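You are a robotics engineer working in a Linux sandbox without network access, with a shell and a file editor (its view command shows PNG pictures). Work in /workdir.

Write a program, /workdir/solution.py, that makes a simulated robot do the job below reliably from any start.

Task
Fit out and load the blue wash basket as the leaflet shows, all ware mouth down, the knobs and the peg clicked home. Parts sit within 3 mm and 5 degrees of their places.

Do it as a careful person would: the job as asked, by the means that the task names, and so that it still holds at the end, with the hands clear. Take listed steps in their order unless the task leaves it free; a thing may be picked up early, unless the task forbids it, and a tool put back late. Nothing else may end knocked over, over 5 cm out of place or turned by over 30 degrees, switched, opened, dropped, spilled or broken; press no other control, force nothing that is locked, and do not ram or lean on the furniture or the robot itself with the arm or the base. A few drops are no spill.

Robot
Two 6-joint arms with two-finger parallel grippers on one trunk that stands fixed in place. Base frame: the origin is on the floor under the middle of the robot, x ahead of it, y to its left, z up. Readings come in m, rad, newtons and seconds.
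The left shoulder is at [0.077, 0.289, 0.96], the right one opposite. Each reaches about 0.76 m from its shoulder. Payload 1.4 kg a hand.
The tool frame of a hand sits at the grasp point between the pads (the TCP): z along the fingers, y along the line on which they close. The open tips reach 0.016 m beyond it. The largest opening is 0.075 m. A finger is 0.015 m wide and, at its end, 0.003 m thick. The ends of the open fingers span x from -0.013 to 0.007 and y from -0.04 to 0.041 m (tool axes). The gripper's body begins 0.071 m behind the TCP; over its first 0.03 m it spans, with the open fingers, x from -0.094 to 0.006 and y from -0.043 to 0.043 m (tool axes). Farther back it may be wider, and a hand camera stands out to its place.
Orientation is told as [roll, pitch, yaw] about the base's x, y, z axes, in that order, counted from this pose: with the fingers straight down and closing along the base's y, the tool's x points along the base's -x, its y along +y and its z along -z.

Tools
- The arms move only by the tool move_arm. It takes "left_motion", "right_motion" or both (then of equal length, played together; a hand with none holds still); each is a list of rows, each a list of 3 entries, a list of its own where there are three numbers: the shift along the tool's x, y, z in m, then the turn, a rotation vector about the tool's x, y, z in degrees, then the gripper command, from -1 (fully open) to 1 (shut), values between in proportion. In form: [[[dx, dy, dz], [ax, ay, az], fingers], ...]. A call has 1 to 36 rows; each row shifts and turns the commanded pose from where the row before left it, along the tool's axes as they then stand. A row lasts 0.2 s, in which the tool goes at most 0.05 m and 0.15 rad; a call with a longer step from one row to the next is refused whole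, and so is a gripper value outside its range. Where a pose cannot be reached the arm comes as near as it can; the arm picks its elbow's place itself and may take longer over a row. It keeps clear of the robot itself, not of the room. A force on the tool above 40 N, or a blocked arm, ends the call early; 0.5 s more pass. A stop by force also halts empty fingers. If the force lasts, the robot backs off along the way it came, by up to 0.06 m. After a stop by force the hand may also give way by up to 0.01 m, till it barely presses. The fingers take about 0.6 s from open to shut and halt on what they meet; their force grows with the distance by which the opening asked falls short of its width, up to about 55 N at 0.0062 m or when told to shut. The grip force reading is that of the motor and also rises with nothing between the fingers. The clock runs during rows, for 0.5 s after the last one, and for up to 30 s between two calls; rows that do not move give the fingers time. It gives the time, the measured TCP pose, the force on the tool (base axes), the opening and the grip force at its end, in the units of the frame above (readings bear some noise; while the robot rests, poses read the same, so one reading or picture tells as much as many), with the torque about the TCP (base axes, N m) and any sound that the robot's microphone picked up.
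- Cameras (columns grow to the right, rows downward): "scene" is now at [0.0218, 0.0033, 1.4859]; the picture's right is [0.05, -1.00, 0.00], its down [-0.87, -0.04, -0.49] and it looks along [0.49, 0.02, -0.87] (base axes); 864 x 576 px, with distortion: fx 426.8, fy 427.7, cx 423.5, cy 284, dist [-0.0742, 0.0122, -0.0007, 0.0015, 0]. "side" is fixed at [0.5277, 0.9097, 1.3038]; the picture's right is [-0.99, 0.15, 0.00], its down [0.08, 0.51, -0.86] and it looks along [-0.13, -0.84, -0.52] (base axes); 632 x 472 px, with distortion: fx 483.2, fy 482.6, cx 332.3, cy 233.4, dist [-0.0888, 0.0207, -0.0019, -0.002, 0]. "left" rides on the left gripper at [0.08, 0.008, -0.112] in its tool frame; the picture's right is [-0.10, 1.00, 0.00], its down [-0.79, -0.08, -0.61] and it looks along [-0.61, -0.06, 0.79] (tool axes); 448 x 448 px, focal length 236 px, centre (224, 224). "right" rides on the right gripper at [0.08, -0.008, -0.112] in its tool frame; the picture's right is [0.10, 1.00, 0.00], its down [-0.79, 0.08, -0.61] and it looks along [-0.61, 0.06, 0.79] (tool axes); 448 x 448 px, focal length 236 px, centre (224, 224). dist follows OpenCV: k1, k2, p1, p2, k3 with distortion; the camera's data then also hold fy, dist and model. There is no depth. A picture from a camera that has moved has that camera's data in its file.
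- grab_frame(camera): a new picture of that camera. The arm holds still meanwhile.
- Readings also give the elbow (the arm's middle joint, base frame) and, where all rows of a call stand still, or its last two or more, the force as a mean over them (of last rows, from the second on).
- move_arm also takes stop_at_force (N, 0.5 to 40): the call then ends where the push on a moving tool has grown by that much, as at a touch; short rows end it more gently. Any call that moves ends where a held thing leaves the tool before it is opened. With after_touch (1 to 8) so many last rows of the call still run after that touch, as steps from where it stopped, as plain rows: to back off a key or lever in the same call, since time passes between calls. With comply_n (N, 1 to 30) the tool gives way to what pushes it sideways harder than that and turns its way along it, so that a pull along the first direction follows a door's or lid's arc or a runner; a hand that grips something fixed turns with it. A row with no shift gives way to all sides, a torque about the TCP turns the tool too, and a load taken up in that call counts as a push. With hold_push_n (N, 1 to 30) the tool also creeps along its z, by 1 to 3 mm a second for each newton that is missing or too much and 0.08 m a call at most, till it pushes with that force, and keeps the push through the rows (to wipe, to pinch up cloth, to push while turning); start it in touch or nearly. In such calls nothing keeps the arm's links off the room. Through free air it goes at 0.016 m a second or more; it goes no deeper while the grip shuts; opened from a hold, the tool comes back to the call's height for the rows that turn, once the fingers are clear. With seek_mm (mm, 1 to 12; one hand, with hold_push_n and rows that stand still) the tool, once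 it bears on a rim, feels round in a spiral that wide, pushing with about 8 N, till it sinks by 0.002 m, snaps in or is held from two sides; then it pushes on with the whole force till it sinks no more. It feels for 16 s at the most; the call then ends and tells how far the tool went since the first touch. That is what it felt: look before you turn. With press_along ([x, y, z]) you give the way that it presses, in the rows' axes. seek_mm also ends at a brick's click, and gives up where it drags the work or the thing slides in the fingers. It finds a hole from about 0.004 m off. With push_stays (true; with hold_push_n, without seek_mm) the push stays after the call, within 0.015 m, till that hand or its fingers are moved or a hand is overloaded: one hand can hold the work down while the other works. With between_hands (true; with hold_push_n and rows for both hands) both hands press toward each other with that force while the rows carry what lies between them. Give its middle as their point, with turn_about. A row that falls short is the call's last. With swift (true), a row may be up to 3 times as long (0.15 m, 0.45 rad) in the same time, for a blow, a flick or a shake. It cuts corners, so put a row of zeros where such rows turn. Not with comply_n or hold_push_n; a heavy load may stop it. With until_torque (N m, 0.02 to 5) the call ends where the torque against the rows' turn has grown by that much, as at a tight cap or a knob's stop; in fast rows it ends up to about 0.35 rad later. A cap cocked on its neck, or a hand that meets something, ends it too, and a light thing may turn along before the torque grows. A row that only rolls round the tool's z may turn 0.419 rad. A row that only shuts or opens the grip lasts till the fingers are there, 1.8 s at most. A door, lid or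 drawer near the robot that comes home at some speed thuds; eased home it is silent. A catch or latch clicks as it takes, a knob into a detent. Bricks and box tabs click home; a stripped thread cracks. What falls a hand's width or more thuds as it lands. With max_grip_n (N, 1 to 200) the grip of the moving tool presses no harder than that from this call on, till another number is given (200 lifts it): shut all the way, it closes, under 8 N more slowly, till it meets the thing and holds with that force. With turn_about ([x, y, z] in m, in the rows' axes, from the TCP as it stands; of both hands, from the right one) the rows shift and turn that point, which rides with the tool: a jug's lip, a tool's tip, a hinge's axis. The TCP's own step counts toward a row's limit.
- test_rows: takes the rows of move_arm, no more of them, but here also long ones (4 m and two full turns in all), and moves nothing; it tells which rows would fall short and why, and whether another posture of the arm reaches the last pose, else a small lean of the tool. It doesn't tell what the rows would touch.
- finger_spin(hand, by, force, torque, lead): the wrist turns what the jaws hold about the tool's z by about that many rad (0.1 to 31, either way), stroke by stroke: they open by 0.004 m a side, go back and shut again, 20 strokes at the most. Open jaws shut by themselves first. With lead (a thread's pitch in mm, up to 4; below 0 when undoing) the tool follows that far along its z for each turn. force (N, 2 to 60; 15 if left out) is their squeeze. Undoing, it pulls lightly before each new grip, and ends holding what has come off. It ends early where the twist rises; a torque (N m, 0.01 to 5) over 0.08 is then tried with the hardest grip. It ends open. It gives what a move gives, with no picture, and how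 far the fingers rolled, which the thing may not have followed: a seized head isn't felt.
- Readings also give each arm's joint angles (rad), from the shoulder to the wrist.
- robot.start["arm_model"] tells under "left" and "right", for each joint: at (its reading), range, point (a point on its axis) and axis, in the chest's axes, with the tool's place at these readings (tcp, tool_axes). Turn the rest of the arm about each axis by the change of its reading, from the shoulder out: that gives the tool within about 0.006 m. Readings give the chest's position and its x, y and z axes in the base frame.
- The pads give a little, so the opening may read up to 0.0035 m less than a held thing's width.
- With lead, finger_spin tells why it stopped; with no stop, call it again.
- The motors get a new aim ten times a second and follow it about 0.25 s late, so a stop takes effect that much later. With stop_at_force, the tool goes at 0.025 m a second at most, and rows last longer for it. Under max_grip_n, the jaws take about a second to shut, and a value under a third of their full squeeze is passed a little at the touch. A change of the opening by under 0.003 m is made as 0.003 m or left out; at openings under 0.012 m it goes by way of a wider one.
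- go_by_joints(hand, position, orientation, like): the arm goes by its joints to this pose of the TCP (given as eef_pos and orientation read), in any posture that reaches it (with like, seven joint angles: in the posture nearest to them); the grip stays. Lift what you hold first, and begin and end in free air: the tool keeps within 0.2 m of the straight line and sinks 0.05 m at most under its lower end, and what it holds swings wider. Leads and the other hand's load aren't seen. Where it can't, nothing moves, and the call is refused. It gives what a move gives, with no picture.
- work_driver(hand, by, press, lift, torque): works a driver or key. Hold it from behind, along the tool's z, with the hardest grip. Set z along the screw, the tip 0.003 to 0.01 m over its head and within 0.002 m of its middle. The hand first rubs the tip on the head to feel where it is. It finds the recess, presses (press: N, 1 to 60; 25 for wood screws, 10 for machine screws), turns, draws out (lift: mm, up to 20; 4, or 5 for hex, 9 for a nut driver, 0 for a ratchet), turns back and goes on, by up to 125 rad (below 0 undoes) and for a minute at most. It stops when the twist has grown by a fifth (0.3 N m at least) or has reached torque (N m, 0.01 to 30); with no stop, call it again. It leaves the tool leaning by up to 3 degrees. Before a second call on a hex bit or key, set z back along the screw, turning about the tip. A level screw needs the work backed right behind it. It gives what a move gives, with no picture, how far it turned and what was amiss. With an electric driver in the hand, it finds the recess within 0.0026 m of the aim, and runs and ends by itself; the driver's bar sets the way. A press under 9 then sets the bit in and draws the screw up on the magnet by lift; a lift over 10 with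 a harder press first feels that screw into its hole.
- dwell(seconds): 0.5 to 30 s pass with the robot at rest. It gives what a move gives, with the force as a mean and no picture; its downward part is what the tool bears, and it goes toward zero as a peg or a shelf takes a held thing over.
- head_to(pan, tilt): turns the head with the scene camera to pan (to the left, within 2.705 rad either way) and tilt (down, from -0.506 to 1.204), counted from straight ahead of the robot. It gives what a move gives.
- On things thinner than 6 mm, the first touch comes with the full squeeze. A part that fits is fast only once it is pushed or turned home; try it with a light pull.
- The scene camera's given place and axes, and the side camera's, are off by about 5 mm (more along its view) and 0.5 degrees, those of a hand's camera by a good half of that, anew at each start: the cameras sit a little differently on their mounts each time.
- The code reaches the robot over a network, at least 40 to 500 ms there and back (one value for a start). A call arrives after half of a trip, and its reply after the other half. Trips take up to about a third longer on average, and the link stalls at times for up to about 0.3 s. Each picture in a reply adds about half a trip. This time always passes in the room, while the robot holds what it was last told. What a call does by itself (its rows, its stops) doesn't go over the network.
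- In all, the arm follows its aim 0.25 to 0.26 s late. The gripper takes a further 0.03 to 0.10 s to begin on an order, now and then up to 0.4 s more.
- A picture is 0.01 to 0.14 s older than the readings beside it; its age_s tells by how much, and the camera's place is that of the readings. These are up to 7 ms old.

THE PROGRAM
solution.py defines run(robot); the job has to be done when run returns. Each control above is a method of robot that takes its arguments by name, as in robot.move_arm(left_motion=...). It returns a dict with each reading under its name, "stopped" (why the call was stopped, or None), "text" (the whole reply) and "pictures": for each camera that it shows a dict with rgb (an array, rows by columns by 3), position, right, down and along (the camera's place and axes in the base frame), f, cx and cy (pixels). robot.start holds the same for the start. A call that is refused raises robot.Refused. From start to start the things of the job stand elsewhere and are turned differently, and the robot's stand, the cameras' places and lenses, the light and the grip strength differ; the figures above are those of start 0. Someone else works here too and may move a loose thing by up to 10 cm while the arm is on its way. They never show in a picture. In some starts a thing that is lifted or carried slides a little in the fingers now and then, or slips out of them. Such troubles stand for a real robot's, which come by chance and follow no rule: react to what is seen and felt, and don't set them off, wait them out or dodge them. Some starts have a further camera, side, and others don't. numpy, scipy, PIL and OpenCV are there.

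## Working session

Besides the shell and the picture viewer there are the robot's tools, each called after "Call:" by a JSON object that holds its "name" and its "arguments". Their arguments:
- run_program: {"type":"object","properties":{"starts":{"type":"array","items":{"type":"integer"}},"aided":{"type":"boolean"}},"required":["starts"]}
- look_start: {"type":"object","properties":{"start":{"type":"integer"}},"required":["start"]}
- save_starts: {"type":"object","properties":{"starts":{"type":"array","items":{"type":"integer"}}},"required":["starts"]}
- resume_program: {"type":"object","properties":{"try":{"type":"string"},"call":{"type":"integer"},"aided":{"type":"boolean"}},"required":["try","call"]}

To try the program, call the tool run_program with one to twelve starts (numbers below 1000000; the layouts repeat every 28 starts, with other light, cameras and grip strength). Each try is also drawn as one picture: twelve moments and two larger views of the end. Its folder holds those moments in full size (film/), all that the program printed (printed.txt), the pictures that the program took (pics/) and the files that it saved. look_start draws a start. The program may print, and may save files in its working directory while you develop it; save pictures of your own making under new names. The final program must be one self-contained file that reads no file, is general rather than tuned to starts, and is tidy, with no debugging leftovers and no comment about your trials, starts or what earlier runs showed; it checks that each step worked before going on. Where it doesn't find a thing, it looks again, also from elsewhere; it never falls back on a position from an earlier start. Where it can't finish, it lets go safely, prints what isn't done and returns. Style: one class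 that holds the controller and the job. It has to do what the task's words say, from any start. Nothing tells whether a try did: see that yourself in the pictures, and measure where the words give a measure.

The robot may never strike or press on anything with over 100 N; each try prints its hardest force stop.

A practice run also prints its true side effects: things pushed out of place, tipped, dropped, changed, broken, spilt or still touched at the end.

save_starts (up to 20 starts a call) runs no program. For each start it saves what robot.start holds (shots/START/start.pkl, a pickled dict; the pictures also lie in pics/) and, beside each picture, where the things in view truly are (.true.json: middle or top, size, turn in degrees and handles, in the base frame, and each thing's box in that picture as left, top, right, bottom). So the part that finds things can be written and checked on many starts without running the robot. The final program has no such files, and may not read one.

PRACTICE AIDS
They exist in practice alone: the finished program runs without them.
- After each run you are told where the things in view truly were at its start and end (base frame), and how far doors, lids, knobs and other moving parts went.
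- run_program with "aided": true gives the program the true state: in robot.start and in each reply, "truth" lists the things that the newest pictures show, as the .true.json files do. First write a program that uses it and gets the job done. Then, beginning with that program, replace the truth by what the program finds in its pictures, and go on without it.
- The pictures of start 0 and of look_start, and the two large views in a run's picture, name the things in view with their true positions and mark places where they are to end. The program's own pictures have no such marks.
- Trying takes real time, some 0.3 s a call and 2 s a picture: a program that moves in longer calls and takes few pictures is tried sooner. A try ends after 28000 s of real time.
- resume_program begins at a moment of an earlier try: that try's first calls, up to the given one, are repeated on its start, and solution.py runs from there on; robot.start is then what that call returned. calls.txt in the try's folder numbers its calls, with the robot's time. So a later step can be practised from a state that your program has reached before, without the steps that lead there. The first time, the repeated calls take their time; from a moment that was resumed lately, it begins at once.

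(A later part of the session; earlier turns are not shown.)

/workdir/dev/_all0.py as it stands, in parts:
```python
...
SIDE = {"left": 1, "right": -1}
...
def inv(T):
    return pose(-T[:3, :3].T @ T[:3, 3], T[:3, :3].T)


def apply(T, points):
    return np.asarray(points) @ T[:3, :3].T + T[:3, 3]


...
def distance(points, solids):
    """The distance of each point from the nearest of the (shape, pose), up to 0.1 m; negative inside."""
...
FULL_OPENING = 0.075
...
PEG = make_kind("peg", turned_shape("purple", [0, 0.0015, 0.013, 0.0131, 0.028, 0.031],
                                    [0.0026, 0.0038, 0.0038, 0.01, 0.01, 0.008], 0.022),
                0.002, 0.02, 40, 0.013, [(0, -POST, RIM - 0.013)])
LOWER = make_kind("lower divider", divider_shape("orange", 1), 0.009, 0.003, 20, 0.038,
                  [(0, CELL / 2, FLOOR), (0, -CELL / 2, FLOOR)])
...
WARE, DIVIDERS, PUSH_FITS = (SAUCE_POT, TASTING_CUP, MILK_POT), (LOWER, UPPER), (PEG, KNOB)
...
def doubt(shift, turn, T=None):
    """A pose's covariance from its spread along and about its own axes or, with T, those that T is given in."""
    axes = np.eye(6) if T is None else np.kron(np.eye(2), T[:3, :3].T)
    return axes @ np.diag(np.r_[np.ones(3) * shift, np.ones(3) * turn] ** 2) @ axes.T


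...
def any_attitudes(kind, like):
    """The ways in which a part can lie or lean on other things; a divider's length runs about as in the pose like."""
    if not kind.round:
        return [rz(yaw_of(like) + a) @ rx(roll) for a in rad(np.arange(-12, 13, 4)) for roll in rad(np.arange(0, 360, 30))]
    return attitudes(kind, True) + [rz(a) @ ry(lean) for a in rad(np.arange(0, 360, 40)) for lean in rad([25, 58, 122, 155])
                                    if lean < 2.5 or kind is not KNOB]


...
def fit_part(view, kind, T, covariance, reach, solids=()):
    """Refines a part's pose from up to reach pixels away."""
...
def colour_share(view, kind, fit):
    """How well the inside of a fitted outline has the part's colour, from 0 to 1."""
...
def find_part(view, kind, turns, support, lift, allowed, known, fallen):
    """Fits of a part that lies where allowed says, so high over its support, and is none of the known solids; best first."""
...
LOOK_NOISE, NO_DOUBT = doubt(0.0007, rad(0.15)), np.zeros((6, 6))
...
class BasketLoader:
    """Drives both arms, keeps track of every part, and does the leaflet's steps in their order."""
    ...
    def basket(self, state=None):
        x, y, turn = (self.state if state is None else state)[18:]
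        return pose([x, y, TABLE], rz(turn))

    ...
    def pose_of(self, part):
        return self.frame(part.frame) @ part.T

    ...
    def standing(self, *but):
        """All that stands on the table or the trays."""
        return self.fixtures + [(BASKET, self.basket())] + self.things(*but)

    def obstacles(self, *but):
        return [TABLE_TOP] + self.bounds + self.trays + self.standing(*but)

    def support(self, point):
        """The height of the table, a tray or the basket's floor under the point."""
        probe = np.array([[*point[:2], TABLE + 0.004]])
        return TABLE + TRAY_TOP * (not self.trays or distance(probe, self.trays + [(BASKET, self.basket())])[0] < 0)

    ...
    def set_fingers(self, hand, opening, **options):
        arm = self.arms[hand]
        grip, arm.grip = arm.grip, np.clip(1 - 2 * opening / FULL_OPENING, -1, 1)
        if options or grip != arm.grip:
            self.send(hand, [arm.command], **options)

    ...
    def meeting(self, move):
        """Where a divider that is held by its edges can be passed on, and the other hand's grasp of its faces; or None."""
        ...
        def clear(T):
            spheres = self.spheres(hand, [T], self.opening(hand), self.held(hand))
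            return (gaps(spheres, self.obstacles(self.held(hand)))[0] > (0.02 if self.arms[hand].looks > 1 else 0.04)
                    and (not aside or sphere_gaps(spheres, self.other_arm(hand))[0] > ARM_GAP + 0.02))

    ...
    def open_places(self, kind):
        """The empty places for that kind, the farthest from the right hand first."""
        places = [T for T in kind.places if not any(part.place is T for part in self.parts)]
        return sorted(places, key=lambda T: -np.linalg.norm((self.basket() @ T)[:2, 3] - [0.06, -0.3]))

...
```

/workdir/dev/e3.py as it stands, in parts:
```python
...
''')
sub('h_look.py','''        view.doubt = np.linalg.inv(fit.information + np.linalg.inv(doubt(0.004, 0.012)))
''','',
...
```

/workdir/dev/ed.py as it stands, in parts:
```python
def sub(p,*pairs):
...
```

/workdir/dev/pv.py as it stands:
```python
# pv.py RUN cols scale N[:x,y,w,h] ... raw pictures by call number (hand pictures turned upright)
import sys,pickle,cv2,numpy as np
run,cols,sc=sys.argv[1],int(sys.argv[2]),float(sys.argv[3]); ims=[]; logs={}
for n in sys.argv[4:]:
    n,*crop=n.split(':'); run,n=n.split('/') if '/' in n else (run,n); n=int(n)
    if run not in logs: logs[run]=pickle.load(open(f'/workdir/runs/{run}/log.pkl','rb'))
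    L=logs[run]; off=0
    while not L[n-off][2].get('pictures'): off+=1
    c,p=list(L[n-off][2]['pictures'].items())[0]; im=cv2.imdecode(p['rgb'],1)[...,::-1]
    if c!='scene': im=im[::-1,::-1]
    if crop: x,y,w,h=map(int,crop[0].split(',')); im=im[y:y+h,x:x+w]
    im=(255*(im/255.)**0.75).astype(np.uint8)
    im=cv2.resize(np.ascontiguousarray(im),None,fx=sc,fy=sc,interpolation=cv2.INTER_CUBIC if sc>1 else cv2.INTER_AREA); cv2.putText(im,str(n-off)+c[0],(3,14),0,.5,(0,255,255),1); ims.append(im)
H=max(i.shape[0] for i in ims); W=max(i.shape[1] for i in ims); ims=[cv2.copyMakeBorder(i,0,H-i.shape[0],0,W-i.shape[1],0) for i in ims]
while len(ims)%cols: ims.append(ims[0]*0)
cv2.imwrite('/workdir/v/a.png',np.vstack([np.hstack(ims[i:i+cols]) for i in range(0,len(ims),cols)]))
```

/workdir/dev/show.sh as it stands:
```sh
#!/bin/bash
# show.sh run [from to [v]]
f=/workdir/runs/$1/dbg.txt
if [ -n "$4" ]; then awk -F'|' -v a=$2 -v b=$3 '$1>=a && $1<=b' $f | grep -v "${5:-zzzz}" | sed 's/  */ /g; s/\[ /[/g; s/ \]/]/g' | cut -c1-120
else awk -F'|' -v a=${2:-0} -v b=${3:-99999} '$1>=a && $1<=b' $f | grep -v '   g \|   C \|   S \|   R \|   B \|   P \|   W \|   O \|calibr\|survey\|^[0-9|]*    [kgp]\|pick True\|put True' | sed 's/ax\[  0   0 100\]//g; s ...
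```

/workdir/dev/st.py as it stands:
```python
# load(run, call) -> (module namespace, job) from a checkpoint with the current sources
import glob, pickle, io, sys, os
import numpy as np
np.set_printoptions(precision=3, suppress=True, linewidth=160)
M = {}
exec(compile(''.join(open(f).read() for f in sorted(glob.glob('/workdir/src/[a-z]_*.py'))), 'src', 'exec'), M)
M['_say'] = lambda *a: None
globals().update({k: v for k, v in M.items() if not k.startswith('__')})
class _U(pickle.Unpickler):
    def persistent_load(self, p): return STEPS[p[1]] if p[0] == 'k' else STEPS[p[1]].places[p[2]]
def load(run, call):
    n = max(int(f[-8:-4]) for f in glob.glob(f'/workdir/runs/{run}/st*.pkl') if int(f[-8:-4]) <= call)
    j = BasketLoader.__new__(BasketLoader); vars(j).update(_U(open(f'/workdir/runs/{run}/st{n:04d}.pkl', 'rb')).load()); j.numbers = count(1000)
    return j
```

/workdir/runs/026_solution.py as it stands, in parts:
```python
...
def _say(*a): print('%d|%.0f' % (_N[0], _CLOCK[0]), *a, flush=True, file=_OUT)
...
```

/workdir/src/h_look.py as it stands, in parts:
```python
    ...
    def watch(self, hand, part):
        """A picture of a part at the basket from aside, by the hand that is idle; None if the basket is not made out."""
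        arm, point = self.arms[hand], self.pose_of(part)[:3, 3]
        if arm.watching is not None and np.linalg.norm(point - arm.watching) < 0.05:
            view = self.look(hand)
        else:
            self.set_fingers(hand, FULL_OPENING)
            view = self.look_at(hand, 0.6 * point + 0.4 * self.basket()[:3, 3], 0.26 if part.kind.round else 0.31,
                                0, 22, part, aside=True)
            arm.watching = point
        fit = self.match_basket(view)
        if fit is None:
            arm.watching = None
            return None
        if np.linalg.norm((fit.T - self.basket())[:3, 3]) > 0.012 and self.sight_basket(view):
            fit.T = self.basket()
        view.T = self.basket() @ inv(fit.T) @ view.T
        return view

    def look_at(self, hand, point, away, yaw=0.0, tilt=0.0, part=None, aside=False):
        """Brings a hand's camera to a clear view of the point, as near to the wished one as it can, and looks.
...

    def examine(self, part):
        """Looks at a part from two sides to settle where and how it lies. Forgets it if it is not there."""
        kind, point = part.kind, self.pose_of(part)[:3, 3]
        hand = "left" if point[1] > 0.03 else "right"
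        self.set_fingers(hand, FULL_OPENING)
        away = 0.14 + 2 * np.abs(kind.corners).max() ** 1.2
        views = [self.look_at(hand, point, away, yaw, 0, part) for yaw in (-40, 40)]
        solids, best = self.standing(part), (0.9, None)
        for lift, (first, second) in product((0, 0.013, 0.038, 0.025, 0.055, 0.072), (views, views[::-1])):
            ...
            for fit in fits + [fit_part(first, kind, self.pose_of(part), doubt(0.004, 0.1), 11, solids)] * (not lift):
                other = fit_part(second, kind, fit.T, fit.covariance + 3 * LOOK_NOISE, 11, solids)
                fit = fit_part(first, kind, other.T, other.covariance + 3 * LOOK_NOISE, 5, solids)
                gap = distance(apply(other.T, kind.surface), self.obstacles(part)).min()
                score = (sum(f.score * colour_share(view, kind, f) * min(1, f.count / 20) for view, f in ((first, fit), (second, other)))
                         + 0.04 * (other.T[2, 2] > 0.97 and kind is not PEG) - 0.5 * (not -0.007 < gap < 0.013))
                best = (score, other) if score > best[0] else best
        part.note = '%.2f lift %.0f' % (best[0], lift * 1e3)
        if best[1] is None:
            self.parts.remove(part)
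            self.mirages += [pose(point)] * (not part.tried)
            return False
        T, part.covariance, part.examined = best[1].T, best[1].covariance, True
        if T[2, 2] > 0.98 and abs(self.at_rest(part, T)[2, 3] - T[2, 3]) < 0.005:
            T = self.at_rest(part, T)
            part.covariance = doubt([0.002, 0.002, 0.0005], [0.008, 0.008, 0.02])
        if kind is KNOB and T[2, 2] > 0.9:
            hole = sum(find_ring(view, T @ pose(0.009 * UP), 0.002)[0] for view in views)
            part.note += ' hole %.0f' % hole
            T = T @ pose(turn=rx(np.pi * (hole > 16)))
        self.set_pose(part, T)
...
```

View /workdir/v/a.png

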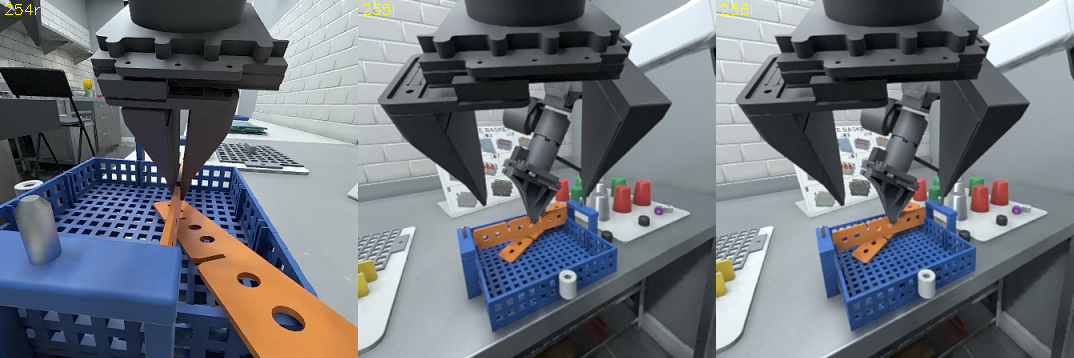

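```bash
cd /workdir; dev/show.sh 026_start178 60 600 | tail -32; ls runs/026_start178/st* | tail -3
cat > dev/t1.py <<'E'
from st import *
import time
j=load('026_start170',156)
part=[p for p in j.parts if p.kind is LOWER and p.frame=='table'][0]
for hand in SIDE:
  row=[]
  for G,w in LOWER.grasps:
    if w<0.01: continue
    part.frame,part.T=hand,inv(G)
    mv=Record(hand=hand,part=part,target=Record(frame='basket',T=LOWER.places[0],place=LOWER.places[0]))
    t=time.time(); m=j.meeting(mv); row.append(int(m is not None))
  print(hand,row,time.time()-t)
E
cd dev; OMP_NUM_THREADS=1 python3 t1.py
```

```text
68 INJECT row 1 of 36
70 put False
73 put False
73 set_aside True
79 examine lower True [293 486 767] x[7 100 0] 1.95 lift 13
79 PLAN lower [327 482 767] left tilt -0 w3 cost 1 -> place [434 112 766]
87 INJECT row 1 of 36
89 put False
92 put False
92 set_aside True
98 examine lower True [328 481 767] x[7 100 0] 1.76 lift 13
98 PLAN lower [293 485 767] ax[1 -1 100] left tilt 10 w3 cost 1 -> place [434 112 766]
125 Push 3 True [-2.3 1.5 -5.4][0.4 0.6 0.2] z72.6 [0.9 0. 0.6]
136 CHECK lower True [-0. 0.5 1.4] TRUE [-0.2 0.5 0.5]
136 PLAN lower [328 481 767] left tilt 10 w3 cost 1 -> place [369 109 766]
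158 Push 3 True [-4.5 2.8 -5.7][0.7 1. -0.] z80.5 [0.3 -0.2 0.]
180 CHECK lower True [-0. -0.2 0.8] TRUE [-0.4 -0.5 0.5]
180 STEP lower True
180 PLAN upper [362 479 766] left tilt -0 w3 cost 2 -> place [401 143 766]
192 INJECT row 0 of 3
194 put False
197 put False
197 set_aside True
203 examine upper True [405 134 751] ax[-2 71 70] x[100 3 1] 1.63 lift 13
203 PLAN None
203 STEP upper False
runs/026_start178/st0180.pkl
runs/026_start178/st0197.pkl
runs/026_start178/st0203.pkl
left [0, 1, 1, 1, 1, 1, 1, 1, 1, 0, 0, 0, 0, 0, 0, 1] 0.7680342197418213
right [0, 0, 1, 1, 1, 1, 1, 0, 1, 1, 1, 1, 0, 1, 1, 1] 0.2949986457824707
```

```bash
cd /workdir; python3 - <<'E'
import pickle
L=pickle.load(open('runs/026_start178/log.pkl','rb'))
for i in range(198,len(L)):
    n,kw,q=L[i]
    if q.get('pictures'): print(i,list(q['pictures']),[(t['name'],t['centre'],t.get('size')) for t in q.get('truth',[]) if 'upper' in t['name']])
E
python3 dev/pv.py 026_start178 2 1 201 203
```

```text
201 ['left'] [('upper divider', [0.41, 0.136, 0.767], [0.194, 0.003, 0.038]), ('upper divider', [0.41, 0.465, 0.767], [0.194, 0.003, 0.038])]
203 ['left'] [('upper divider', [0.41, 0.136, 0.767], [0.194, 0.003, 0.038]), ('upper divider', [0.41, 0.465, 0.767], [0.194, 0.003, 0.038])]
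```

View /workdir/v/a.png

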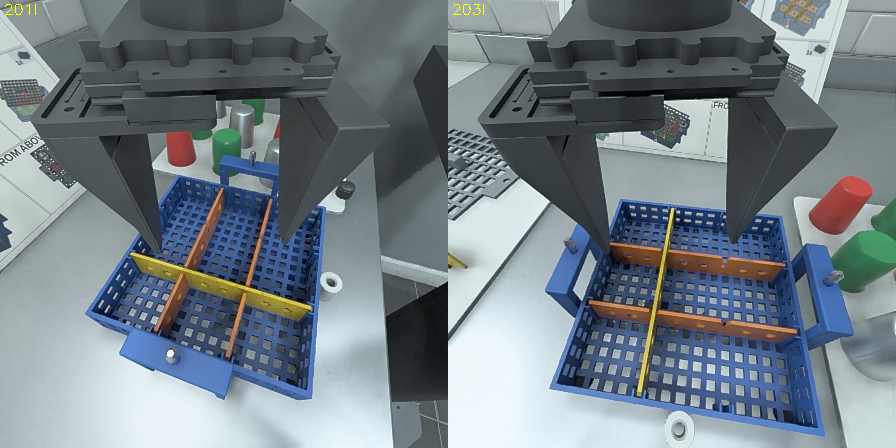

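```bash
cd /workdir; cat src/e_find.py
```

```text
def visible_edges(view, edges, form):
    """A model for fit_edges: those of the edges that the thing itself does not hide."""
    def model(T):
        return edge_normals(view, edges[~hidden(view.T[:3, 3], apply(T, edges[:, :3]), [(form, T)])], T)
    return model


def fit_basket(view, T, covariance, solids=(), coarse=False):
    """The basket's pose from its silhouette (if coarse), then its rim and handles, then the floor's holes."""
    start = T
    if coarse:
        size = int(0.016 * view.f / np.linalg.norm(view.T[:3, 3] - T[:3, 3])) | 1
        mask = cv2.morphologyEx(colour_mask(view, "blue"), cv2.MORPH_CLOSE,
                                cv2.getStructuringElement(cv2.MORPH_ELLIPSE, (size, size)))
        T = fit_edges(view, cv2.GaussianBlur(100 * mask.astype(np.float32), (0, 0), size / 10),
                      lambda T: outline(view, BASKET.hulls, T), T, covariance,
                      [3 * size, 2 * size, size, 0.6 * size, 0.3 * size + 1], solids).T
    image = contrast(view, "blue")
    rim = fit_edges(view, image, visible_edges(view, BASKET_TOP_EDGES, BASKET), T, covariance, [7, 5, 3], solids, start)
    fit = fit_edges(view, image, visible_edges(view, np.vstack([BASKET.edges, BASKET_TOP_EDGES]), BASKET), rim.T,
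                    covariance, [4, 3, 2, 2], solids, start)
    fit.rim, fit.stray = rim.score, stray_share(view, fit.T)
    return fit


def stray_share(view, T):
    """The share of the blue around a basket at T that does not belong to it."""
    pixels = np.argwhere((colour_mask(view, "blue") * view.valid)[::3, ::3])[:, ::-1] * 3.0
    inside, near = (hidden(view.T[:3, 3], on_plane(view, pixels, TABLE), [(form, T)]).sum()
                    for form in (BASKET_BOUNDS, BASKET_SURROUNDS))
    return 1 - inside / max(near, 1)


def find_basket(view, like=None):
    """The basket's pose from the scene camera, or None. Which way round it is goes by the socket, or is like that."""
    mask = cv2.morphologyEx(colour_mask(view, "blue"), cv2.MORPH_CLOSE, np.ones((5, 5)))
    n, _, stats, middles = cv2.connectedComponentsWithStats(mask)
    fits = []
    for i in 1 + np.argsort(-stats[1:, 4])[:2]:
        if stats[i, 4] > 1500:
            middle = on_plane(view, middles[i], TABLE + 0.025)
            fits += [fit_basket(view, pose([*middle[:2], TABLE], rz(turn)),
                                doubt([0.03, 0.03, 0.002], [0.004, 0.004, 0.4]), coarse=True)
                     for turn in rad(np.arange(0, 180, 18))]
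    best = max(fits, key=lambda fit: fit.count, default=None)
    if best is None or best.score < 0.15:
        return None
    T = pose([*best.T[:2, 3], TABLE], rz(yaw_of(best.T)))
    socket, opposite = (find_ring(view, best.T @ pose([0, y, RIM]), 0.002)[0] for y in (-POST, POST))
    right_way = socket > opposite if like is None else T[:3, 0] @ like[:3, 0] > 0
    return T if right_way else T @ pose(turn=rz(np.pi))


def find_ring(view, T, reach):
    """How clearly a white ring with a dark hole shows near the origin of the frame T, and where."""
    steps = np.arange(-reach, reach + 1e-6, 0.001)
    image, middles = contrast(view, "white"), np.array(list(product(steps, steps, [0])))
    ring = sample(image, project(view, T, middles[:, None] + np.vstack([0.006 * circle(12), 0.008 * circle(12)])))
    hole = sample(image, project(view, T, middles[:, None] + np.vstack([0.001 * circle(3), 0.003 * circle(8)])))
    values = np.percentile(ring, 20, axis=1) - hole.mean(1)
    return values.max(), apply(T, middles[values.argmax()])


def attitudes(kind, fallen):
    """The ways in which a part can rest on a level surface: as it is to end and, if fallen, others."""
    if not kind.round:
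        return [rz(a) @ rx(roll) for a in rad(np.arange(0, 180, 3)) for roll in rad([0, 90, -90][:1 + 2 * fallen])]
    return [np.eye(3)] + ([rx(np.pi)] * (kind is not KNOB) + [rz(a) @ ry(np.pi / 2) for a in rad(np.arange(0, 360, 20))]) * fallen


def any_attitudes(kind, like):
    """The ways in which a part can lie or lean on other things; a divider's length runs about as in the pose like."""
    if not kind.round:
        return [rz(yaw_of(like) + a) @ rx(roll) for a in rad(np.arange(-12, 13, 4)) for roll in rad(np.arange(0, 360, 30))]
    return attitudes(kind, True) + [rz(a) @ ry(lean) for a in rad(np.arange(0, 360, 40)) for lean in rad([25, 58, 122, 155])
                                    if lean < 2.5 or kind is not KNOB]


def resting_height(kind, turn):
    """The height of a part's middle over the surface that it rests on; an upright peg stands in its holder."""
    return 0.024 if kind is PEG and turn[2, 2] > 0.98 else -(kind.corners @ turn[2]).min()


def scan(view, kind, turns, support, allowed):
    """Slides the part's silhouette over the picture; gives (score, pose) for its best places, best first."""
    mask = colour_mask(view, kind.form.colour)
    soft = cv2.GaussianBlur(mask.astype(np.float32), (0, 0), 0.7)
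    pixel = (view.T[2, 3] - TABLE) / view.f
    stride = max(1, int(0.003 / pixel + 0.5)) if kind.form.colour != "steel" else max(2, int(0.003 / pixel))
    spots = np.argwhere((cv2.dilate(mask, np.ones((3, 3))) * view.valid)[::stride, ::stride])[:, ::-1] * float(stride)
    spots = spots[allowed(on_plane(view, spots, TABLE + TRAY_TOP + kind.below))]
    tiles, found = (spots // 48) @ [1, 100], []
    for tile in np.unique(tiles):
        at = spots[tiles == tile]
        ground = support(on_plane(view, at.mean(0), TABLE + TRAY_TOP + kind.below))
        for turn in turns:
            z = ground + resting_height(kind, turn)
            T = pose(on_plane(view, at.mean(0), z), turn)
            points, normals = outline(view, kind.form.hulls, T, 0.008 / pixel)
            rim = (project(view, T, points) - at.mean(0))[::1 + len(points) // 60]
            step = normals[::1 + len(points) // 60] * max(1.0, 0.7 * stride)
            inner, outer = at[:, None] + rim - step, at[:, None] + rim + step
            seen = is_valid(view, outer)
            if kind.form.colour == "steel":
                image = contrast(view, "steel")
                edge = np.minimum(np.linalg.norm(sample(image, inner) - sample(image, outer), axis=2) / 40, 1)
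                edge *= sample(soft, inner)
            else:
                edge = sample(soft, inner) - sample(soft, outer)
            body = sample(soft, at[:, None] + 0.6 * rim)
            score = (edge * seen).sum(1) / (seen.sum(1) + 0.2 * (~seen).sum(1)) * (0.3 + 0.7 * body.mean(1))
            for i in np.argsort(-score)[:1 if len(turns) > 2 else 4]:
                found.append((score[i], pose(on_plane(view, at[i], z), turn)))
    return sorted(found, key=lambda f: -f[0])


def fit_part(view, kind, T, covariance, reach, solids=()):
    """Refines a part's pose from up to reach pixels away."""
    reaches, colour = [r for r in (24, 16, 11, 7, 4.5) if r <= reach] + [3], kind.form.colour
    fit = Record(T=T)
    if kind is GRID:
        edges = kind.form.edges
        for stage in (reaches, [3, 2, 2]):
            bars = edges[:, :3] - 0.0025 * edges[:, 6:]
            pixels = project(view, fit.T, bars)
            pixels = pixels[is_valid(view, pixels) & ~hidden(view.T[:3, 3], apply(fit.T, bars), solids)]
            grey = np.median(sample(view.rgb, pixels), axis=0) if len(pixels) else 0
            image = -np.sqrt(((contrast(view, "grey") - grey) ** 2).sum(2) + 25)
            fit = fit_edges(view, image, visible_edges(view, edges, kind.form), fit.T, covariance, stage, solids, T, 14)
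    else:
        for stage, image in ((reaches, colour), ([2.5, 2], "steel" if kind.round else colour)):
            fit = fit_edges(view, contrast(view, image), lambda T: outline(view, kind.form.hulls, T, 2.5), fit.T,
                            covariance, stage, solids, T, 14)
    fit.prior, fit.covariance = covariance, np.linalg.inv(np.linalg.inv(covariance) + fit.information)
    return fit


def colour_share(view, kind, fit):
    """How well the inside of a fitted outline has the part's colour, from 0 to 1."""
    if kind is GRID or not fit.count:
        return 1.0
    inside = fit.pixels - fit.normals * (3 if kind.round else 1.2) * min(1, 0.3 / (view.T[2, 3] - TABLE) + 0.2)
    inside = inside[is_valid(view, inside)]
    return min(1, 1.4 * sample(colour_mask(view, kind.form.colour), inside).sum() / max(1, len(inside)))


def track_part(view, kind, T, covariance, loose, solids=()):
    """The best fit near the expected pose or, when one is clearly better, as far off as loose allows.

    A divider's long edges fit wherever it lies along them, so its ends count apart.
    """
    best, slides = None, (0.015, -0.015, 0.03, -0.03) if kind in DIVIDERS and loose[0, 0] > 0.005**2 else ()
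    for reach, share, slide in [(7, 0, 0), (11, 0.25, 0), (24, 1, 0)] + [(16, 1, slide) for slide in slides]:
        fit = fit_part(view, kind, T @ pose([slide, 0, 0]), covariance + share * loose, reach, solids)
        fit.score *= 0.5 + 0.5 * colour_share(view, kind, fit)
        if slides and fit.count:
            ends = np.abs(fit.points[:, 0]) > 0.094
            fit.score *= 0.5 + 0.5 * (fit.found[ends].sum() + 0.5) / (ends.sum() + 1)
        if best is None or fit.score > best.score + 0.12 and fit.count > best.count:
            best = fit
        if best.score > 0.7 or not loose.any():
            break
    return best


def find_part(view, kind, turns, support, lift, allowed, known, fallen):
    """Fits of a part that lies where allowed says, so high over its support, and is none of the known solids; best first."""
    colour, height = kind.form.colour, view.T[2, 3] - TABLE
    for form, T in known:
        if form.colour == colour or colour not in HUES and form.colour in ("grey", "dark", "steel"):
            view = without(view, form.hulls, T)
    guesses = (scan_grid(view, TABLE + TRAY_TOP + lift + 0.005, allowed) if kind is GRID
               else scan(view, kind, turns, lambda point: support(point) + lift, allowed))
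    fits, tried, lean = [], [], 0.25 if fallen and height < 0.4 else 0.02
    for score, T in guesses:
        if len(tried) > 4 + 8 * fallen or score < 0.2:
            break
        if all(np.linalg.norm(T[:3, 3] - other[:3, 3]) > 0.012 or T[:3, 2] @ other[:3, 2] < 0.85 for other in tried):
            tried.append(T)
            fit = fit_part(view, kind, T, doubt([0.006, 0.006, 0.003 + lean / 60], [lean, lean, 0.2], T), 3 + 1.2 / height, known)
            fit.score *= colour_share(view, kind, fit)
            fit.rank = fit.score * score
            fits.append(fit)
    return sorted((fit for fit in fits if fit.score > 0.3), key=lambda fit: -fit.rank)


def scan_grid(view, z, allowed):
    """Matches the grid's pattern of edges with a view of the table from above; gives (score, pose)."""
    cell = 0.002
    ground = np.stack(np.meshgrid(np.arange(0.1, 1.0, cell), np.arange(-0.45, 0.85, cell), [z], indexing="ij"), -1)[:, :, 0]
    wanted = allowed(ground.reshape(-1, 3)).reshape(ground.shape[:2])
    pixels = project(view, np.eye(4), ground)
    top = sample(contrast(view, "white"), pixels)
    energy = np.sqrt(np.hypot(cv2.Sobel(top, -1, 1, 0, ksize=1), cv2.Sobel(top, -1, 0, 1, ksize=1)))
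    energy *= sample(colour_mask(view, "grey") * view.valid, pixels, cv2.BORDER_CONSTANT)
    edges, found = GRID_SHAPE.edges, []
    marks = np.vstack([edges[:, :3] + t * edges[:, 3:6] for t in (-0.003, -0.001, 0.001, 0.003)])
    for angle in rad(np.arange(0, 180, 3)):
        template = np.zeros((151, 151), np.float32)
        template[tuple(np.round((marks @ rz(angle).T)[:, :2] / cell + 75).astype(int).T)] = 1
        match = cv2.matchTemplate(energy, cv2.GaussianBlur(template, (0, 0), 0.7), cv2.TM_CCOEFF_NORMED)
        match *= wanted[75:-75, 75:-75] * (match == cv2.dilate(match, np.ones((7, 7))))
        for i in np.argsort(-match, axis=None)[:3]:
            row, column = np.unravel_index(i, match.shape)
            found.append((match[row, column], pose(ground[row + 75, column + 75] - GRID_FACE * UP, rz(angle))))
    return sorted(found, key=lambda f: -f[0])
```

```bash
cd /workdir; cat dev/replay.py; cat dev/w.py | head -30; ls dev
```

```text
# replay.py RUN : replays a run offline with its own solution (runs/NNN_solution.py); dumps the views given to match_basket / track_part
import sys,pickle,os,cv2,numpy as np,io
run=sys.argv[1]; os.chdir('/workdir'); L=pickle.load(open(f'runs/{run}/log.pkl','rb'))
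G={'_SAVE':False,'__name__':'sol'}; exec(open(f'runs/{run[:3]}_solution.py').read(),G); G['_OUT']=open(os.devnull,'w')
class R:
    start=dict(L[0][2],pictures={}); n=0
    class Refused(Exception): pass
    def __getattr__(s,name):
        def call(**kw):
            R.n+=1
            if R.n>=len(L) or L[R.n][0]!=name: print('diverged',R.n,name); raise RuntimeError('cap')
            r=dict(L[R.n][2]); r['pictures']={c:{k:(cv2.imdecode(v,1) if k=='rgb' else v) for k,v in p.items()} for c,p in r['pictures'].items()}; return r
        return call
out=[]; BL=G['BasketLoader']; names={id(k.form):k.name for k in G['STEPS']}; names.update({id(G[n]):n for n in ('BASKET','PEG_HOLDER','RAILS')})
def pack(v): return dict(n=R.n,T=v.T.copy(),valid=np.packbits(v.valid),hand=v.hand)
def sol(s): return [(names[id(f)],T) for f,T in s]
f=BL.match_basket
def g(j,v):
    d=dict(pack(v),what='B',B=j.basket(),solids=sol(j.things()),looks=j.arms[v.hand].looks); r=f(j,v); d['fit']=None if r is None else (r.T,r.score,r.rim); out.append(d); return r
BL.match_basket=g
t=G['track_part']
def h(v,kind,T,cov,loose,solids=()):
    r=t(v,kind,T,cov,loose,solids); j=G['_J']; p=min((p for p in j.of_kind(kind)),key=lambda p:np.abs(j.pose_of(p)-T).sum())
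    out.append(dict(pack(v),what='P',kind=kind.name,pose=T,cov=cov,loose=loose,solids=sol(solids),frame=p.frame,fit=(r.T,r.score),B=j.basket())); return r
G['track_part']=h
G['run'](R()); pickle.dump(out,open(f'runs/{run}/views.pkl','wb')); print(len(out),R.n)
exec(open('/workdir/dev/lib.py').read())
FORMS={k.name:k.form for k in STEPS}; FORMS.update(BASKET=BASKET,PEG_HOLDER=PEG_HOLDER,RAILS=globals().get('RAILS')); KIND={k.name:k for k in STEPS}
def records(run,what):
    L=pickle.load(open(f'runs/{run}/log.pkl','rb'))
    for d in pickle.load(open(f'runs/{run}/views.pkl','rb')):
        if d['what']!=what: continue
        def view(d=d):
            n=d['n']
            while d['hand'] not in L[n][2].get('pictures',{}): n-=1
            p=dict(L[n][2]['pictures'][d['hand']]); p['rgb']=cv2.imdecode(p['rgb'],1); v=make_view(p); v.T=d['T']; v.hand=d['hand']; v.valid=np.unpackbits(d['valid']).reshape(448,448); return v
        d['solids']=[(FORMS[n],T) for n,T in d['solids']]; d['view']=view; yield Record(**d)
Cs.pkl
Cs2.pkl
_all0.py
_all1.py
_all2.py
_all3.py
_opt.py
b1.py
base.py
c1.py
c2.py
c3.py
c4.py
cal.pkl
e1.py
e2.py
e3.py
ed.py
f1.py
f2.py
f3.py
gap.py
h1.py
h2.py
inj.py
k1.py
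k2.py
k3.py
lay.py
lib.py
m1.py
m2.py
m3.py
m4.py
m5.py
m6.py
m7.py
m8.py
n1.py
n2.py
n3.py
n4.py
ov.py
p1.py
p2.py
p3.py
p4.py
pv.py
rep.py
replay.py
rp.py
s1.py
s2.py
s3.py
seek.py
show.sh
src_c4
src_c5
src_c6
src_c7
st.py
steps.py
t1.py
t2.py
t3.py
t4.py
t5.py
t6.py
t7.py
tail.py
v.sh
v1.py
v2.py
v3.py
v4.py
v5.py
views.pkl
vis0.py
w.py
```

```bash
cd /workdir; cat > dev/rex.py <<'E'
# rex.py RUN : replays a run with its own solution and dumps state+views of each examine to runs/RUN/exNNNN.pkl
import sys,pickle,os,cv2,numpy as np,io
run=sys.argv[1]; os.chdir('/workdir'); L=pickle.load(open(f'runs/{run}/log.pkl','rb'))
G={'_SAVE':False,'__name__':'sol'}; exec(open(f'runs/{run[:3]}_solution.py').read(),G); G['_OUT']=open(os.devnull,'w')
class R:
    start=dict(L[0][2],pictures={}); n=0
    class Refused(Exception): pass
    def __getattr__(s,name):
        def call(**kw):
            R.n+=1
            if R.n>=len(L) or L[R.n][0]!=name: print('diverged',R.n,name); raise RuntimeError('cap')
            r=dict(L[R.n][2]); r['pictures']={c:{k:(cv2.imdecode(v,1) if k=='rgb' else v) for k,v in p.items()} for c,p in r['pictures'].items()}; return r
        return call
BL=G['BasketLoader']; ex,la=BL.examine,BL.look_at; cur={}
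def e(j,p): cur.update(p=p,views=[]); r=ex(j,p); cur.clear(); return r
def l(j,*a,**k):
    v=la(j,*a,**k)
    if cur:
        cur['views'].append(v)
        if len(cur['views'])==2: pickle.dump((G['_dump'](j),[id(p) for p in j.parts].index(id(cur['p'])),cur['views'],G['_TRUTH'].get('all')),open(f'runs/{run}/ex{R.n:04d}.pkl','wb'))
    return v
BL.examine,BL.look_at=e,l
G['run'](R())
E
export OMP_NUM_THREADS=1; (python3 dev/rex.py 026_start178; python3 dev/rex.py 026_start174) & (python3 dev/rex.py 026_start171; python3 dev/rex.py 026_start170); wait; ls runs/026*/ex*; sed -n 1,60p src/d_vision.py
```

```text
Not done: 1 x peg
Not done: 2 x upper divider
Not done: 3 x sauce pot
Not done: 3 x tasting cup
Not done: 3 x milk pot
Not done: 1 x grid
Not done: 2 x knob
cpu 71 calls 206
Not done: 1 x peg
Not done: 3 x sauce pot
Not done: 3 x tasting cup
Not done: 3 x milk pot
Not done: 1 x grid
Not done: 2 x knob
cpu 113 calls 282
Not done: 1 x peg
Not done: 2 x lower divider
Not done: 2 x upper divider
Not done: 3 x sauce pot
Not done: 3 x tasting cup
Not done: 3 x milk pot
Not done: 1 x grid
Not done: 2 x knob
cpu 242 calls 352
cpu 184 calls 521
runs/026_start170/ex0048.pkl
runs/026_start170/ex0052.pkl
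runs/026_start170/ex0056.pkl
runs/026_start170/ex0076.pkl
runs/026_start170/ex0100.pkl
runs/026_start170/ex0109.pkl
runs/026_start170/ex0129.pkl
runs/026_start170/ex0156.pkl
runs/026_start170/ex0181.pkl
runs/026_start170/ex0198.pkl
runs/026_start170/ex0216.pkl
runs/026_start170/ex0421.pkl
runs/026_start170/ex0429.pkl
runs/026_start170/ex0436.pkl
runs/026_start170/ex0456.pkl
runs/026_start170/ex0469.pkl
runs/026_start170/ex0498.pkl
runs/026_start170/ex0515.pkl
runs/026_start171/ex0048.pkl
runs/026_start171/ex0052.pkl
runs/026_start171/ex0056.pkl
runs/026_start171/ex0078.pkl
runs/026_start171/ex0095.pkl
runs/026_start171/ex0113.pkl
runs/026_start171/ex0122.pkl
runs/026_start171/ex0130.pkl
runs/026_start171/ex0154.pkl
runs/026_start171/ex0198.pkl
runs/026_start171/ex0226.pkl
runs/026_start171/ex0233.pkl
runs/026_start174/ex0048.pkl
runs/026_start174/ex0052.pkl
runs/026_start174/ex0056.pkl
runs/026_start174/ex0077.pkl
runs/026_start174/ex0096.pkl
runs/026_start174/ex0189.pkl
runs/026_start174/ex0207.pkl
runs/026_start178/ex0048.pkl
runs/026_start178/ex0052.pkl
runs/026_start178/ex0056.pkl
runs/026_start178/ex0079.pkl
runs/026_start178/ex0098.pkl
runs/026_start178/ex0203.pkl

# ---------------------------------------------------------------- pictures

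CONTRAST = {"blue": lambda r, g, b: b - r, "orange": lambda r, g, b: r - 0.8 * g - 0.2 * b,
            "yellow": lambda r, g, b: g - b, "red": lambda r, g, b: r - g, "green": lambda r, g, b: g - r,
            "purple": lambda r, g, b: 70 * np.log((np.minimum(r, b) + 8) / (g + 8)),
            "dark": lambda r, g, b: -40 * np.log(8 + np.maximum(g, b)), "white": lambda r, g, b: (r + g) / 2}
HUES = {"blue": (205, 240), "orange": (11, 32), "yellow": (36, 62), "red": (-12, 10), "green": (105, 165),
        "purple": (262, 315)}


def make_view(picture):
    """A picture as a white-balanced pinhole view, with the camera's pose as it was read."""
    rgb, f = picture["rgb"].astype(np.float32), picture["f"]
    K = np.array([[f, 0, picture["cx"] - 0.5], [0, f, picture["cy"] - 0.5], [0, 0, 1]])
    valid = np.ones(rgb.shape[:2], np.uint8)
    if "dist" in picture:
        lens = K.copy()
        lens[1, 1] = picture.get("fy", f)
        maps = cv2.initUndistortRectifyMap(lens, np.array(picture["dist"]), None, K, rgb.shape[1::-1], cv2.CV_32FC1)
        rgb = cv2.remap(rgb, *maps, cv2.INTER_CUBIC).clip(0, 255)
    valid[:2], valid[-2:], valid[:, :2], valid[:, -2:] = 0, 0, 0, 0
    some = rgb[::6, ::6].reshape(-1, 3)
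    grey = some[(some.min(1) > 0.7 * some.max(1)) & (some.min(1) > 60) & (some.max(1) < 240)]
    if len(grey) > 50:
        rgb /= np.median(grey / grey.mean(1, keepdims=True), axis=0).astype(np.float32)
    axes = Rotation.from_matrix(np.array([picture[k] for k in ("right", "down", "along")]).T).as_matrix()
    return Record(rgb=rgb, f=f, centre=K[:2, 2], T=pose(picture["position"], axes), valid=valid, cache={})


def project(view, T, points):
    """The pixels of points given in the frame T."""
    p = apply(inv(view.T) @ T, points)
    return view.centre + view.f * p[..., :2] / np.maximum(p[..., 2:], 0.01)


def on_plane(view, pixels, z):
    """Where the rays through the pixels meet the level plane at height z."""
    xy = (np.asarray(pixels, float) - view.centre) / view.f
    rays = np.concatenate([xy, np.ones_like(xy[..., :1])], -1) @ view.T[:3, :3].T
    return view.T[:3, 3] + rays * (z - view.T[2, 3]) / np.minimum(rays[..., 2:], -1e-3)


def sample(image, pixels, border=cv2.BORDER_REPLICATE):
    flat = pixels.reshape(-1, 2).astype(np.float32)
    padded = np.vstack([flat, np.zeros((256 - len(flat) % 256, 2), np.float32)]).reshape(-1, 256, 2)
    values = cv2.remap(image, padded, None, cv2.INTER_LINEAR, borderMode=border)
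    return values.reshape((-1,) + image.shape[2:])[:len(flat)].reshape(pixels.shape[:-1] + image.shape[2:])


def is_valid(view, pixels):
    return sample(view.valid, pixels, cv2.BORDER_CONSTANT) > 0


def contrast(view, colour):
    """A picture in which things of that colour are bright; for steel and grey, all three channels."""
    if colour not in view.cache:
        image = cv2.GaussianBlur(view.rgb, (0, 0), 0.6)
        view.cache[colour] = CONTRAST[colour](*cv2.split(image)) if colour in CONTRAST else image
    return view.cache[colour]
```

```bash
cd /workdir; python3 - <<'E'
import sys; sys.path.insert(0,'dev')
from ed import sub
sub('h_look.py',
('    def examine(self, part):','        if best[1] is None:'),
'''    def likeliest_fit(self, part, views):
        """The fit of a part near its last known place that agrees best with two views and rests on something; or None."""
        kind, point, solids = part.kind, self.pose_of(part)[:3, 3], self.standing(part)
        guesses = [T for T in (self.pose_of(part), *(self.basket() @ place for place in self.open_places(kind)))
                   if np.linalg.norm((T[:3, 3] - point)[:2]) < 0.04]
        best = (0.9, None)
        for lift, (first, second) in product((0, 0.013, 0.038, 0.025, 0.055, 0.072), (views, views[::-1])):
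            if first is views[0] and (best[0] > 1.6 or lift and distance(point[None], solids)[0] > 0.04 + kind.corners.max()):
                break
            fits = find_part(first, kind, any_attitudes(kind, self.pose_of(part)), self.support, lift,
                             lambda points: np.linalg.norm((points - point)[:, :2], axis=1) < 0.06 + lift / 2, solids, True)
            for fit in fits + [fit_part(first, kind, T, doubt(0.004, turn), 11, solids)
                               for T in guesses for turn in (0.01, 0.1) if not lift]:
                other = fit_part(second, kind, fit.T, fit.covariance + 3 * LOOK_NOISE, 11, solids)
                fit = fit_part(first, kind, other.T, other.covariance + 3 * LOOK_NOISE, 5, solids)
                points = apply(other.T, kind.surface)
                lowest = points[points[:, 2].argmin()]
                gap = min(distance(points, self.obstacles(part)).min(), lowest[2] - self.support(lowest))
                score = sum(f.score * colour_share(view, kind, f) * min(1, f.count / 20) for view, f in ((first, fit), (second, other)))
                score += 0.04 * (other.T[2, 2] > 0.97 and kind is not PEG) - 0.5 * (not -0.007 < gap < 0.013)
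                _say('    f', lift, round(score, 2), fit.count, other.count, round(gap, 3), other.T[:3, 3] * 1e3, other.T[:3, 2] * 100) if globals().get('_FITS') else None
                best = (score, other) if score > best[0] else best
        part.note = '%.2f lift %.0f' % (best[0], lift * 1e3)
        return best[1]

    def examine(self, part):
        """Looks at a part from two sides to settle where and how it lies. Forgets it if it is not there."""
        kind, point = part.kind, self.pose_of(part)[:3, 3]
        hand = "left" if point[1] > 0.03 else "right"
        self.set_fingers(hand, FULL_OPENING)
        views = [self.look_at(hand, point, 0.14 + 2 * kind.corners.max() ** 1.2, yaw, 0, part) for yaw in (-40, 40)]
        fit = self.likeliest_fit(part, views)
''',
'''        if best[1] is None:
            self.parts.remove''','''        if fit is None:
            self.parts.remove''',
'best[1].T, best[1].covariance, True','fit.T, fit.covariance, True')
E
cat > dev/x1.py <<'E'
from st import *
import st, time, sys, glob
def ex(f):
    d,i,views,truth=pickle.load(open(f,'rb')); j=BasketLoader.__new__(BasketLoader); vars(j).update(st._U(io.BytesIO(d)).load()); return j,j.parts[i],views,truth
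if __name__=='__main__':
  if sys.argv[1]=='-v': M['_FITS']=1; M['_say']=print; sys.argv.pop(1)
  for f in sys.argv[1:]:
    j,p,views,truth=ex(f)
    if p.kind in PUSH_FITS and len(sys.argv)>2: continue
    t=time.time(); fit=j.likeliest_fit(p,views); c=j.pose_of(p)[:3,3] if fit is None else fit.T[:3,3]
    tr=min([np.array(x['centre']) for x in truth or [] if p.kind.name.split()[0] in x['name']] or [c*0],key=lambda x:np.linalg.norm(x-c))
    print(f[-19:-4],p.kind.name[:5],fit is not None and ((c*1e3).round(),(fit.T[:3,2]*100).round()),'true',tr*1e3,p.note,'t%.0f'%(time.time()-t))
E
cd dev; export OMP_NUM_THREADS=1; python3 x1.py -v ../runs/026_start178/ex0203.pkl
```

```text
    f 0 1.26 78.54952330713303 262.0676338497578 -0.001 [403.168 145.731 770.826] [ -0.147 -10.981  99.395]
    f 0 1.26 82.87716240423995 268.9108969146905 -0.002 [399.821 146.226 766.415] [  0.914  11.345 -99.35 ]
    f 0 1.31 91.17438565518356 274.9363480138404 0.002 [405.942 145.647 771.425] [ -0.447 -10.314  99.466]
    f 0 1.23 254.82521920640315 64.52333787344526 0.004 [412.368 136.888 770.258] [  1.306 -39.066 -92.044]
    f 0 0.94 212.87647968962912 79.04204321993163 0.005 [344.851 135.841 770.324] [-1.327 39.139 92.013]
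    f 0 0.91 49.778487545222866 255.90838253792626 0.002 [349.775 144.396 771.571] [ -0.874  11.255 -99.361]
    f 0 1.13 59.500001022224296 61.156499320987734 -0.012 [404.733 134.477 751.145] [-2.412 71.35  70.024]
    f 0 0.92 56.277431564371426 244.1690133825765 -0.001 [336.352 143.934 771.967] [ -0.375 -10.72   99.423]
    f 0 1.11 61.352774292241484 61.99227510241984 -0.01 [404.635 134.229 752.856] [  2.475 -72.761 -68.554]
    f 0 1.18 82.29388822097022 129.04883828348443 0.001 [426.954 146.454 769.747] [ -0.199 -10.012  99.497]
    f 0 1.15 62.64563698959556 244.01503351926334 -0.0 [419.695 146.312 769.789] [ -0.025  11.283 -99.361]
    f 0 0.6 87.76042534397422 67.89508876599986 -0.001 [400.705 128.737 754.855] [  2.277 -98.26  -18.431]
    f 0 0.92 96.14347938631232 76.95180138309665 -0.001 [404.198 148.746 764.868] [ -0.904  29.643 -95.501]
    f 0 1.61 140.60655707790528 92.05742755470328 -0.001 [403.258 145.622 770.326] [-0.433 -1.078 99.993]
    f 0 1.28 79.48127239028008 263.51449766560995 -0.002 [402.01 145.79 769.99] [ -0.112 -10.959  99.398]
    f 0 1.61 140.07033593499787 93.14054768771823 -0.001 [403.321 145.628 770.268] [-0.426 -1.076 99.993]
    f 0 1.29 80.31074989939877 263.03997577678075 -0.002 [401.973 145.79  769.968] [ -0.126 -10.894  99.405]
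    f 0 1.17 279.4830293139353 65.98492527513437 -0.001 [399.267 145.008 773.027] [  0.137  11.106 -99.381]
    f 0 1.33 291.05243731630367 85.97188195576061 -0.001 [397.692 144.404 771.518] [  0.118 -10.482  99.449]
    f 0 1.09 230.77834756619666 60.72936822505501 0.005 [432.728 145.524 772.27 ] [  0.174 -10.576  99.439]
    f 0 1.05 221.0091013675289 56.31075944452719 0.005 [433.477 145.566 772.279] [ -0.089  11.091 -99.383]
    f 0 1.03 285.58328394449035 52.423774036777345 -0.0 [379.796 144.663 773.333] [  0.052  11.222 -99.368]
    f 0 1.09 296.2602447330778 59.386672240289194 -0.001 [378.626 144.728 773.523] [ -0.097 -10.945  99.399]
    f 0 0.96 269.42002146211786 52.618306458465014 0.006 [344.52  143.485 772.489] [  0.086 -10.805  99.415]
    f 0 1.7 117.05692194452058 140.69731128989707 -0.001 [397.707 143.64  769.752] [-0.297 -1.002 99.995]
    f 0 1.38 289.5289619104983 96.83550830026648 -0.001 [401.344 142.964 767.756] [  0.243 -10.404  99.457]
    f 0 1.69 103.64380520376497 139.86663205883025 -0.0 [403.734 144.209 770.785] [-0.529 -0.983 99.994]
    f 0 1.37 290.0712425402136 93.72221213672373 -0.001 [401.378 143.024 767.871] [  0.288 -10.527  99.444]
start178/ex0203 upper (array([398., 144., 770.]), array([ -0.,  -1., 100.])) true [0. 0. 0.] 1.70 lift 13 t5
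```

```bash
cd /workdir/dev; export OMP_NUM_THREADS=1; python3 x1.py ../runs/026_start170/ex0[0-4][0-9][0-9].pkl > /tmp/a.txt & python3 x1.py ../runs/026_start17[148]/ex*.pkl > /tmp/b.txt; wait; cat /tmp/a.txt /tmp/b.txt | sed 's/array//g; s/  */ /g; s/true.0. 0. 0..//; s/\.,/,/g'; grep -h 'examine [lu]' ../runs/026_start170/dbg.txt | sed 's/  */ /g' | cut -c1-90
```

```text
start170/ex0076 lower (([455, 351, 748.]), ([ -2, -95, -31.])) true [0. 0. 0.] 1.90 lift 13 t6
start170/ex0100 lower False true [0. 0. 0.] 0.90 lift 72 t1
start170/ex0109 lower (([535, 328, 751.]), ([-57, -82, -7.])) true [0. 0. 0.] 1.61 lift 13 t6
start170/ex0129 lower (([538, 333, 751.]), ([-51, -85, -11.])) true [0. 0. 0.] 1.58 lift 72 t33
start170/ex0156 lower (([454, 351, 749.]), ([ -1, -99, -14.])) true [0. 0. 0.] 1.89 lift 13 t7
start170/ex0181 lower (([455, 349, 750.]), ([ -1, -99, -13.])) true [0. 0. 0.] 1.91 lift 13 t6
start170/ex0198 lower (([451, 357, 750.]), ([ -1, -99, -17.])) true [0. 0. 0.] 1.88 lift 13 t6
start170/ex0216 lower (([447, 363, 750.]), ([ 1, -98, -18.])) true [0. 0. 0.] 1.91 lift 13 t5
start170/ex0421 lower (([426, 132, 757.]), ([97, -1, 23.])) true [0. 0. 0.] 1.71 lift 13 t8
start170/ex0429 lower False true [0. 0. 0.] 0.90 lift 72 t1
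start170/ex0436 lower (([490, 113, 774.]), ([-85, -50, -17.])) true [0. 0. 0.] 1.83 lift 13 t6
start170/ex0456 lower (([487, 109, 773.]), ([-88, -45, -11.])) true [0. 0. 0.] 1.87 lift 13 t6
start170/ex0469 lower (([487, 109, 773.]), ([-89, -45, -10.])) true [0. 0. 0.] 1.86 lift 13 t6
start170/ex0498 lower (([485, 110, 774.]), ([-88, -46, -10.])) true [0. 0. 0.] 1.85 lift 13 t7
start171/ex0078 lower (([561, 201, 748.]), ([ 39, -91, -10.])) true [0. 0. 0.] 1.91 lift 13 t5
start171/ex0095 lower (([451, 350, 767.]), ([-34, -5, 94.])) true [0. 0. 0.] 1.78 lift 13 t5
start171/ex0113 lower False true [0. 0. 0.] 0.90 lift 72 t13
start171/ex0122 lower (([513, 182, 768.]), ([96, 29, -6.])) true [0. 0. 0.] 1.88 lift 25 t19
start171/ex0130 lower False true [0. 0. 0.] 0.90 lift 72 t8
start171/ex0154 lower False true [0. 0. 0.] 0.90 lift 72 t4
start171/ex0198 lower False true [0. 0. 0.] 0.90 lift 72 t6
start171/ex0226 upper False true [0. 0. 0.] 0.90 lift 72 t1
start171/ex0233 upper (([498, 57, 769.]), ([ 1, -3, 100.])) true [0. 0. 0.] 1.85 lift 13 t7
start174/ex0077 lower (([418, 427, 764.]), ([ 1, 0, 100.])) true [0. 0. 0.] 1.80 lift 13 t6
start174/ex0096 lower (([452, 426, 764.]), ([ 0, -0, 100.])) true [0. 0. 0.] 1.54 lift 72 t27
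start174/ex0189 upper (([486, 427, 764.]), ([ 1, -0, 100.])) true [0. 0. 0.] 1.81 lift 13 t5
start174/ex0207 upper (([522, 434, 766.]), ([-36, -7, 93.])) true [0. 0. 0.] 1.93 lift 13 t4
start178/ex0079 lower (([293, 486, 767.]), ([ -0, -2, 100.])) true [0. 0. 0.] 1.95 lift 13 t4
start178/ex0098 lower (([328, 481, 767.]), ([ -0, -0, 100.])) true [0. 0. 0.] 1.77 lift 13 t5
start178/ex0203 upper (([398, 144, 770.]), ([ -0, -1, 100.])) true [0. 0. 0.] 1.70 lift 13 t5
76|189 examine lower divider True [455 351 748] ax[ -2 -95 -31] x[100 -2 -1] 1.90 lift 13 
100|237 examine lower divider False [481 211 767] ax[ 0 0 100] x[ 58 -82 0] 0.90 lift 72 t
109|268 examine lower divider True [535 328 751] ax[-57 -82 -7] x[-82 57 7] 1.61 lift 13 t
129|308 examine lower divider True [538 333 751] ax[-51 -85 -11] x[-86 51 8] 1.58 lift 72 
156|380 examine lower divider True [454 351 749] ax[ -1 -99 -14] x[100 -1 -1] 1.89 lift 13
181|425 examine lower divider True [455 349 750] ax[ -1 -99 -13] x[100 -1 0] 1.91 lift 13 
198|459 examine lower divider True [451 357 750] ax[ -1 -99 -17] x[100 -1 0] 1.88 lift 13 
216|497 examine lower divider True [447 363 750] ax[ 1 -98 -18] x[100 1 0] 1.91 lift 13 t9
421|776 examine lower divider True [426 132 757] ax[97 -1 23] x[ -1 -100 1] 1.71 lift 13 t
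429|799 examine lower divider False [533 345 751] ax[-38 -92 -13] x[-92 37 8] 0.90 lift 72
436|821 examine lower divider True [490 113 774] ax[-85 -50 -17] x[-46 86 -21] 1.83 lift 1
456|861 examine lower divider True [487 109 773] ax[-88 -45 -11] x[-42 88 -22] 1.87 lift 1
469|889 examine lower divider True [487 109 773] ax[-88 -46 -12] x[-43 88 -22] 1.86 lift 1
498|944 examine lower divider True [485 110 774] ax[-88 -46 -11] x[-43 88 -20] 1.84 lift 1
515|983 examine lower divider True [442 133 750] ax[100 -3 1] x[ -3 -100 0] 1.91 lift 13 t
```

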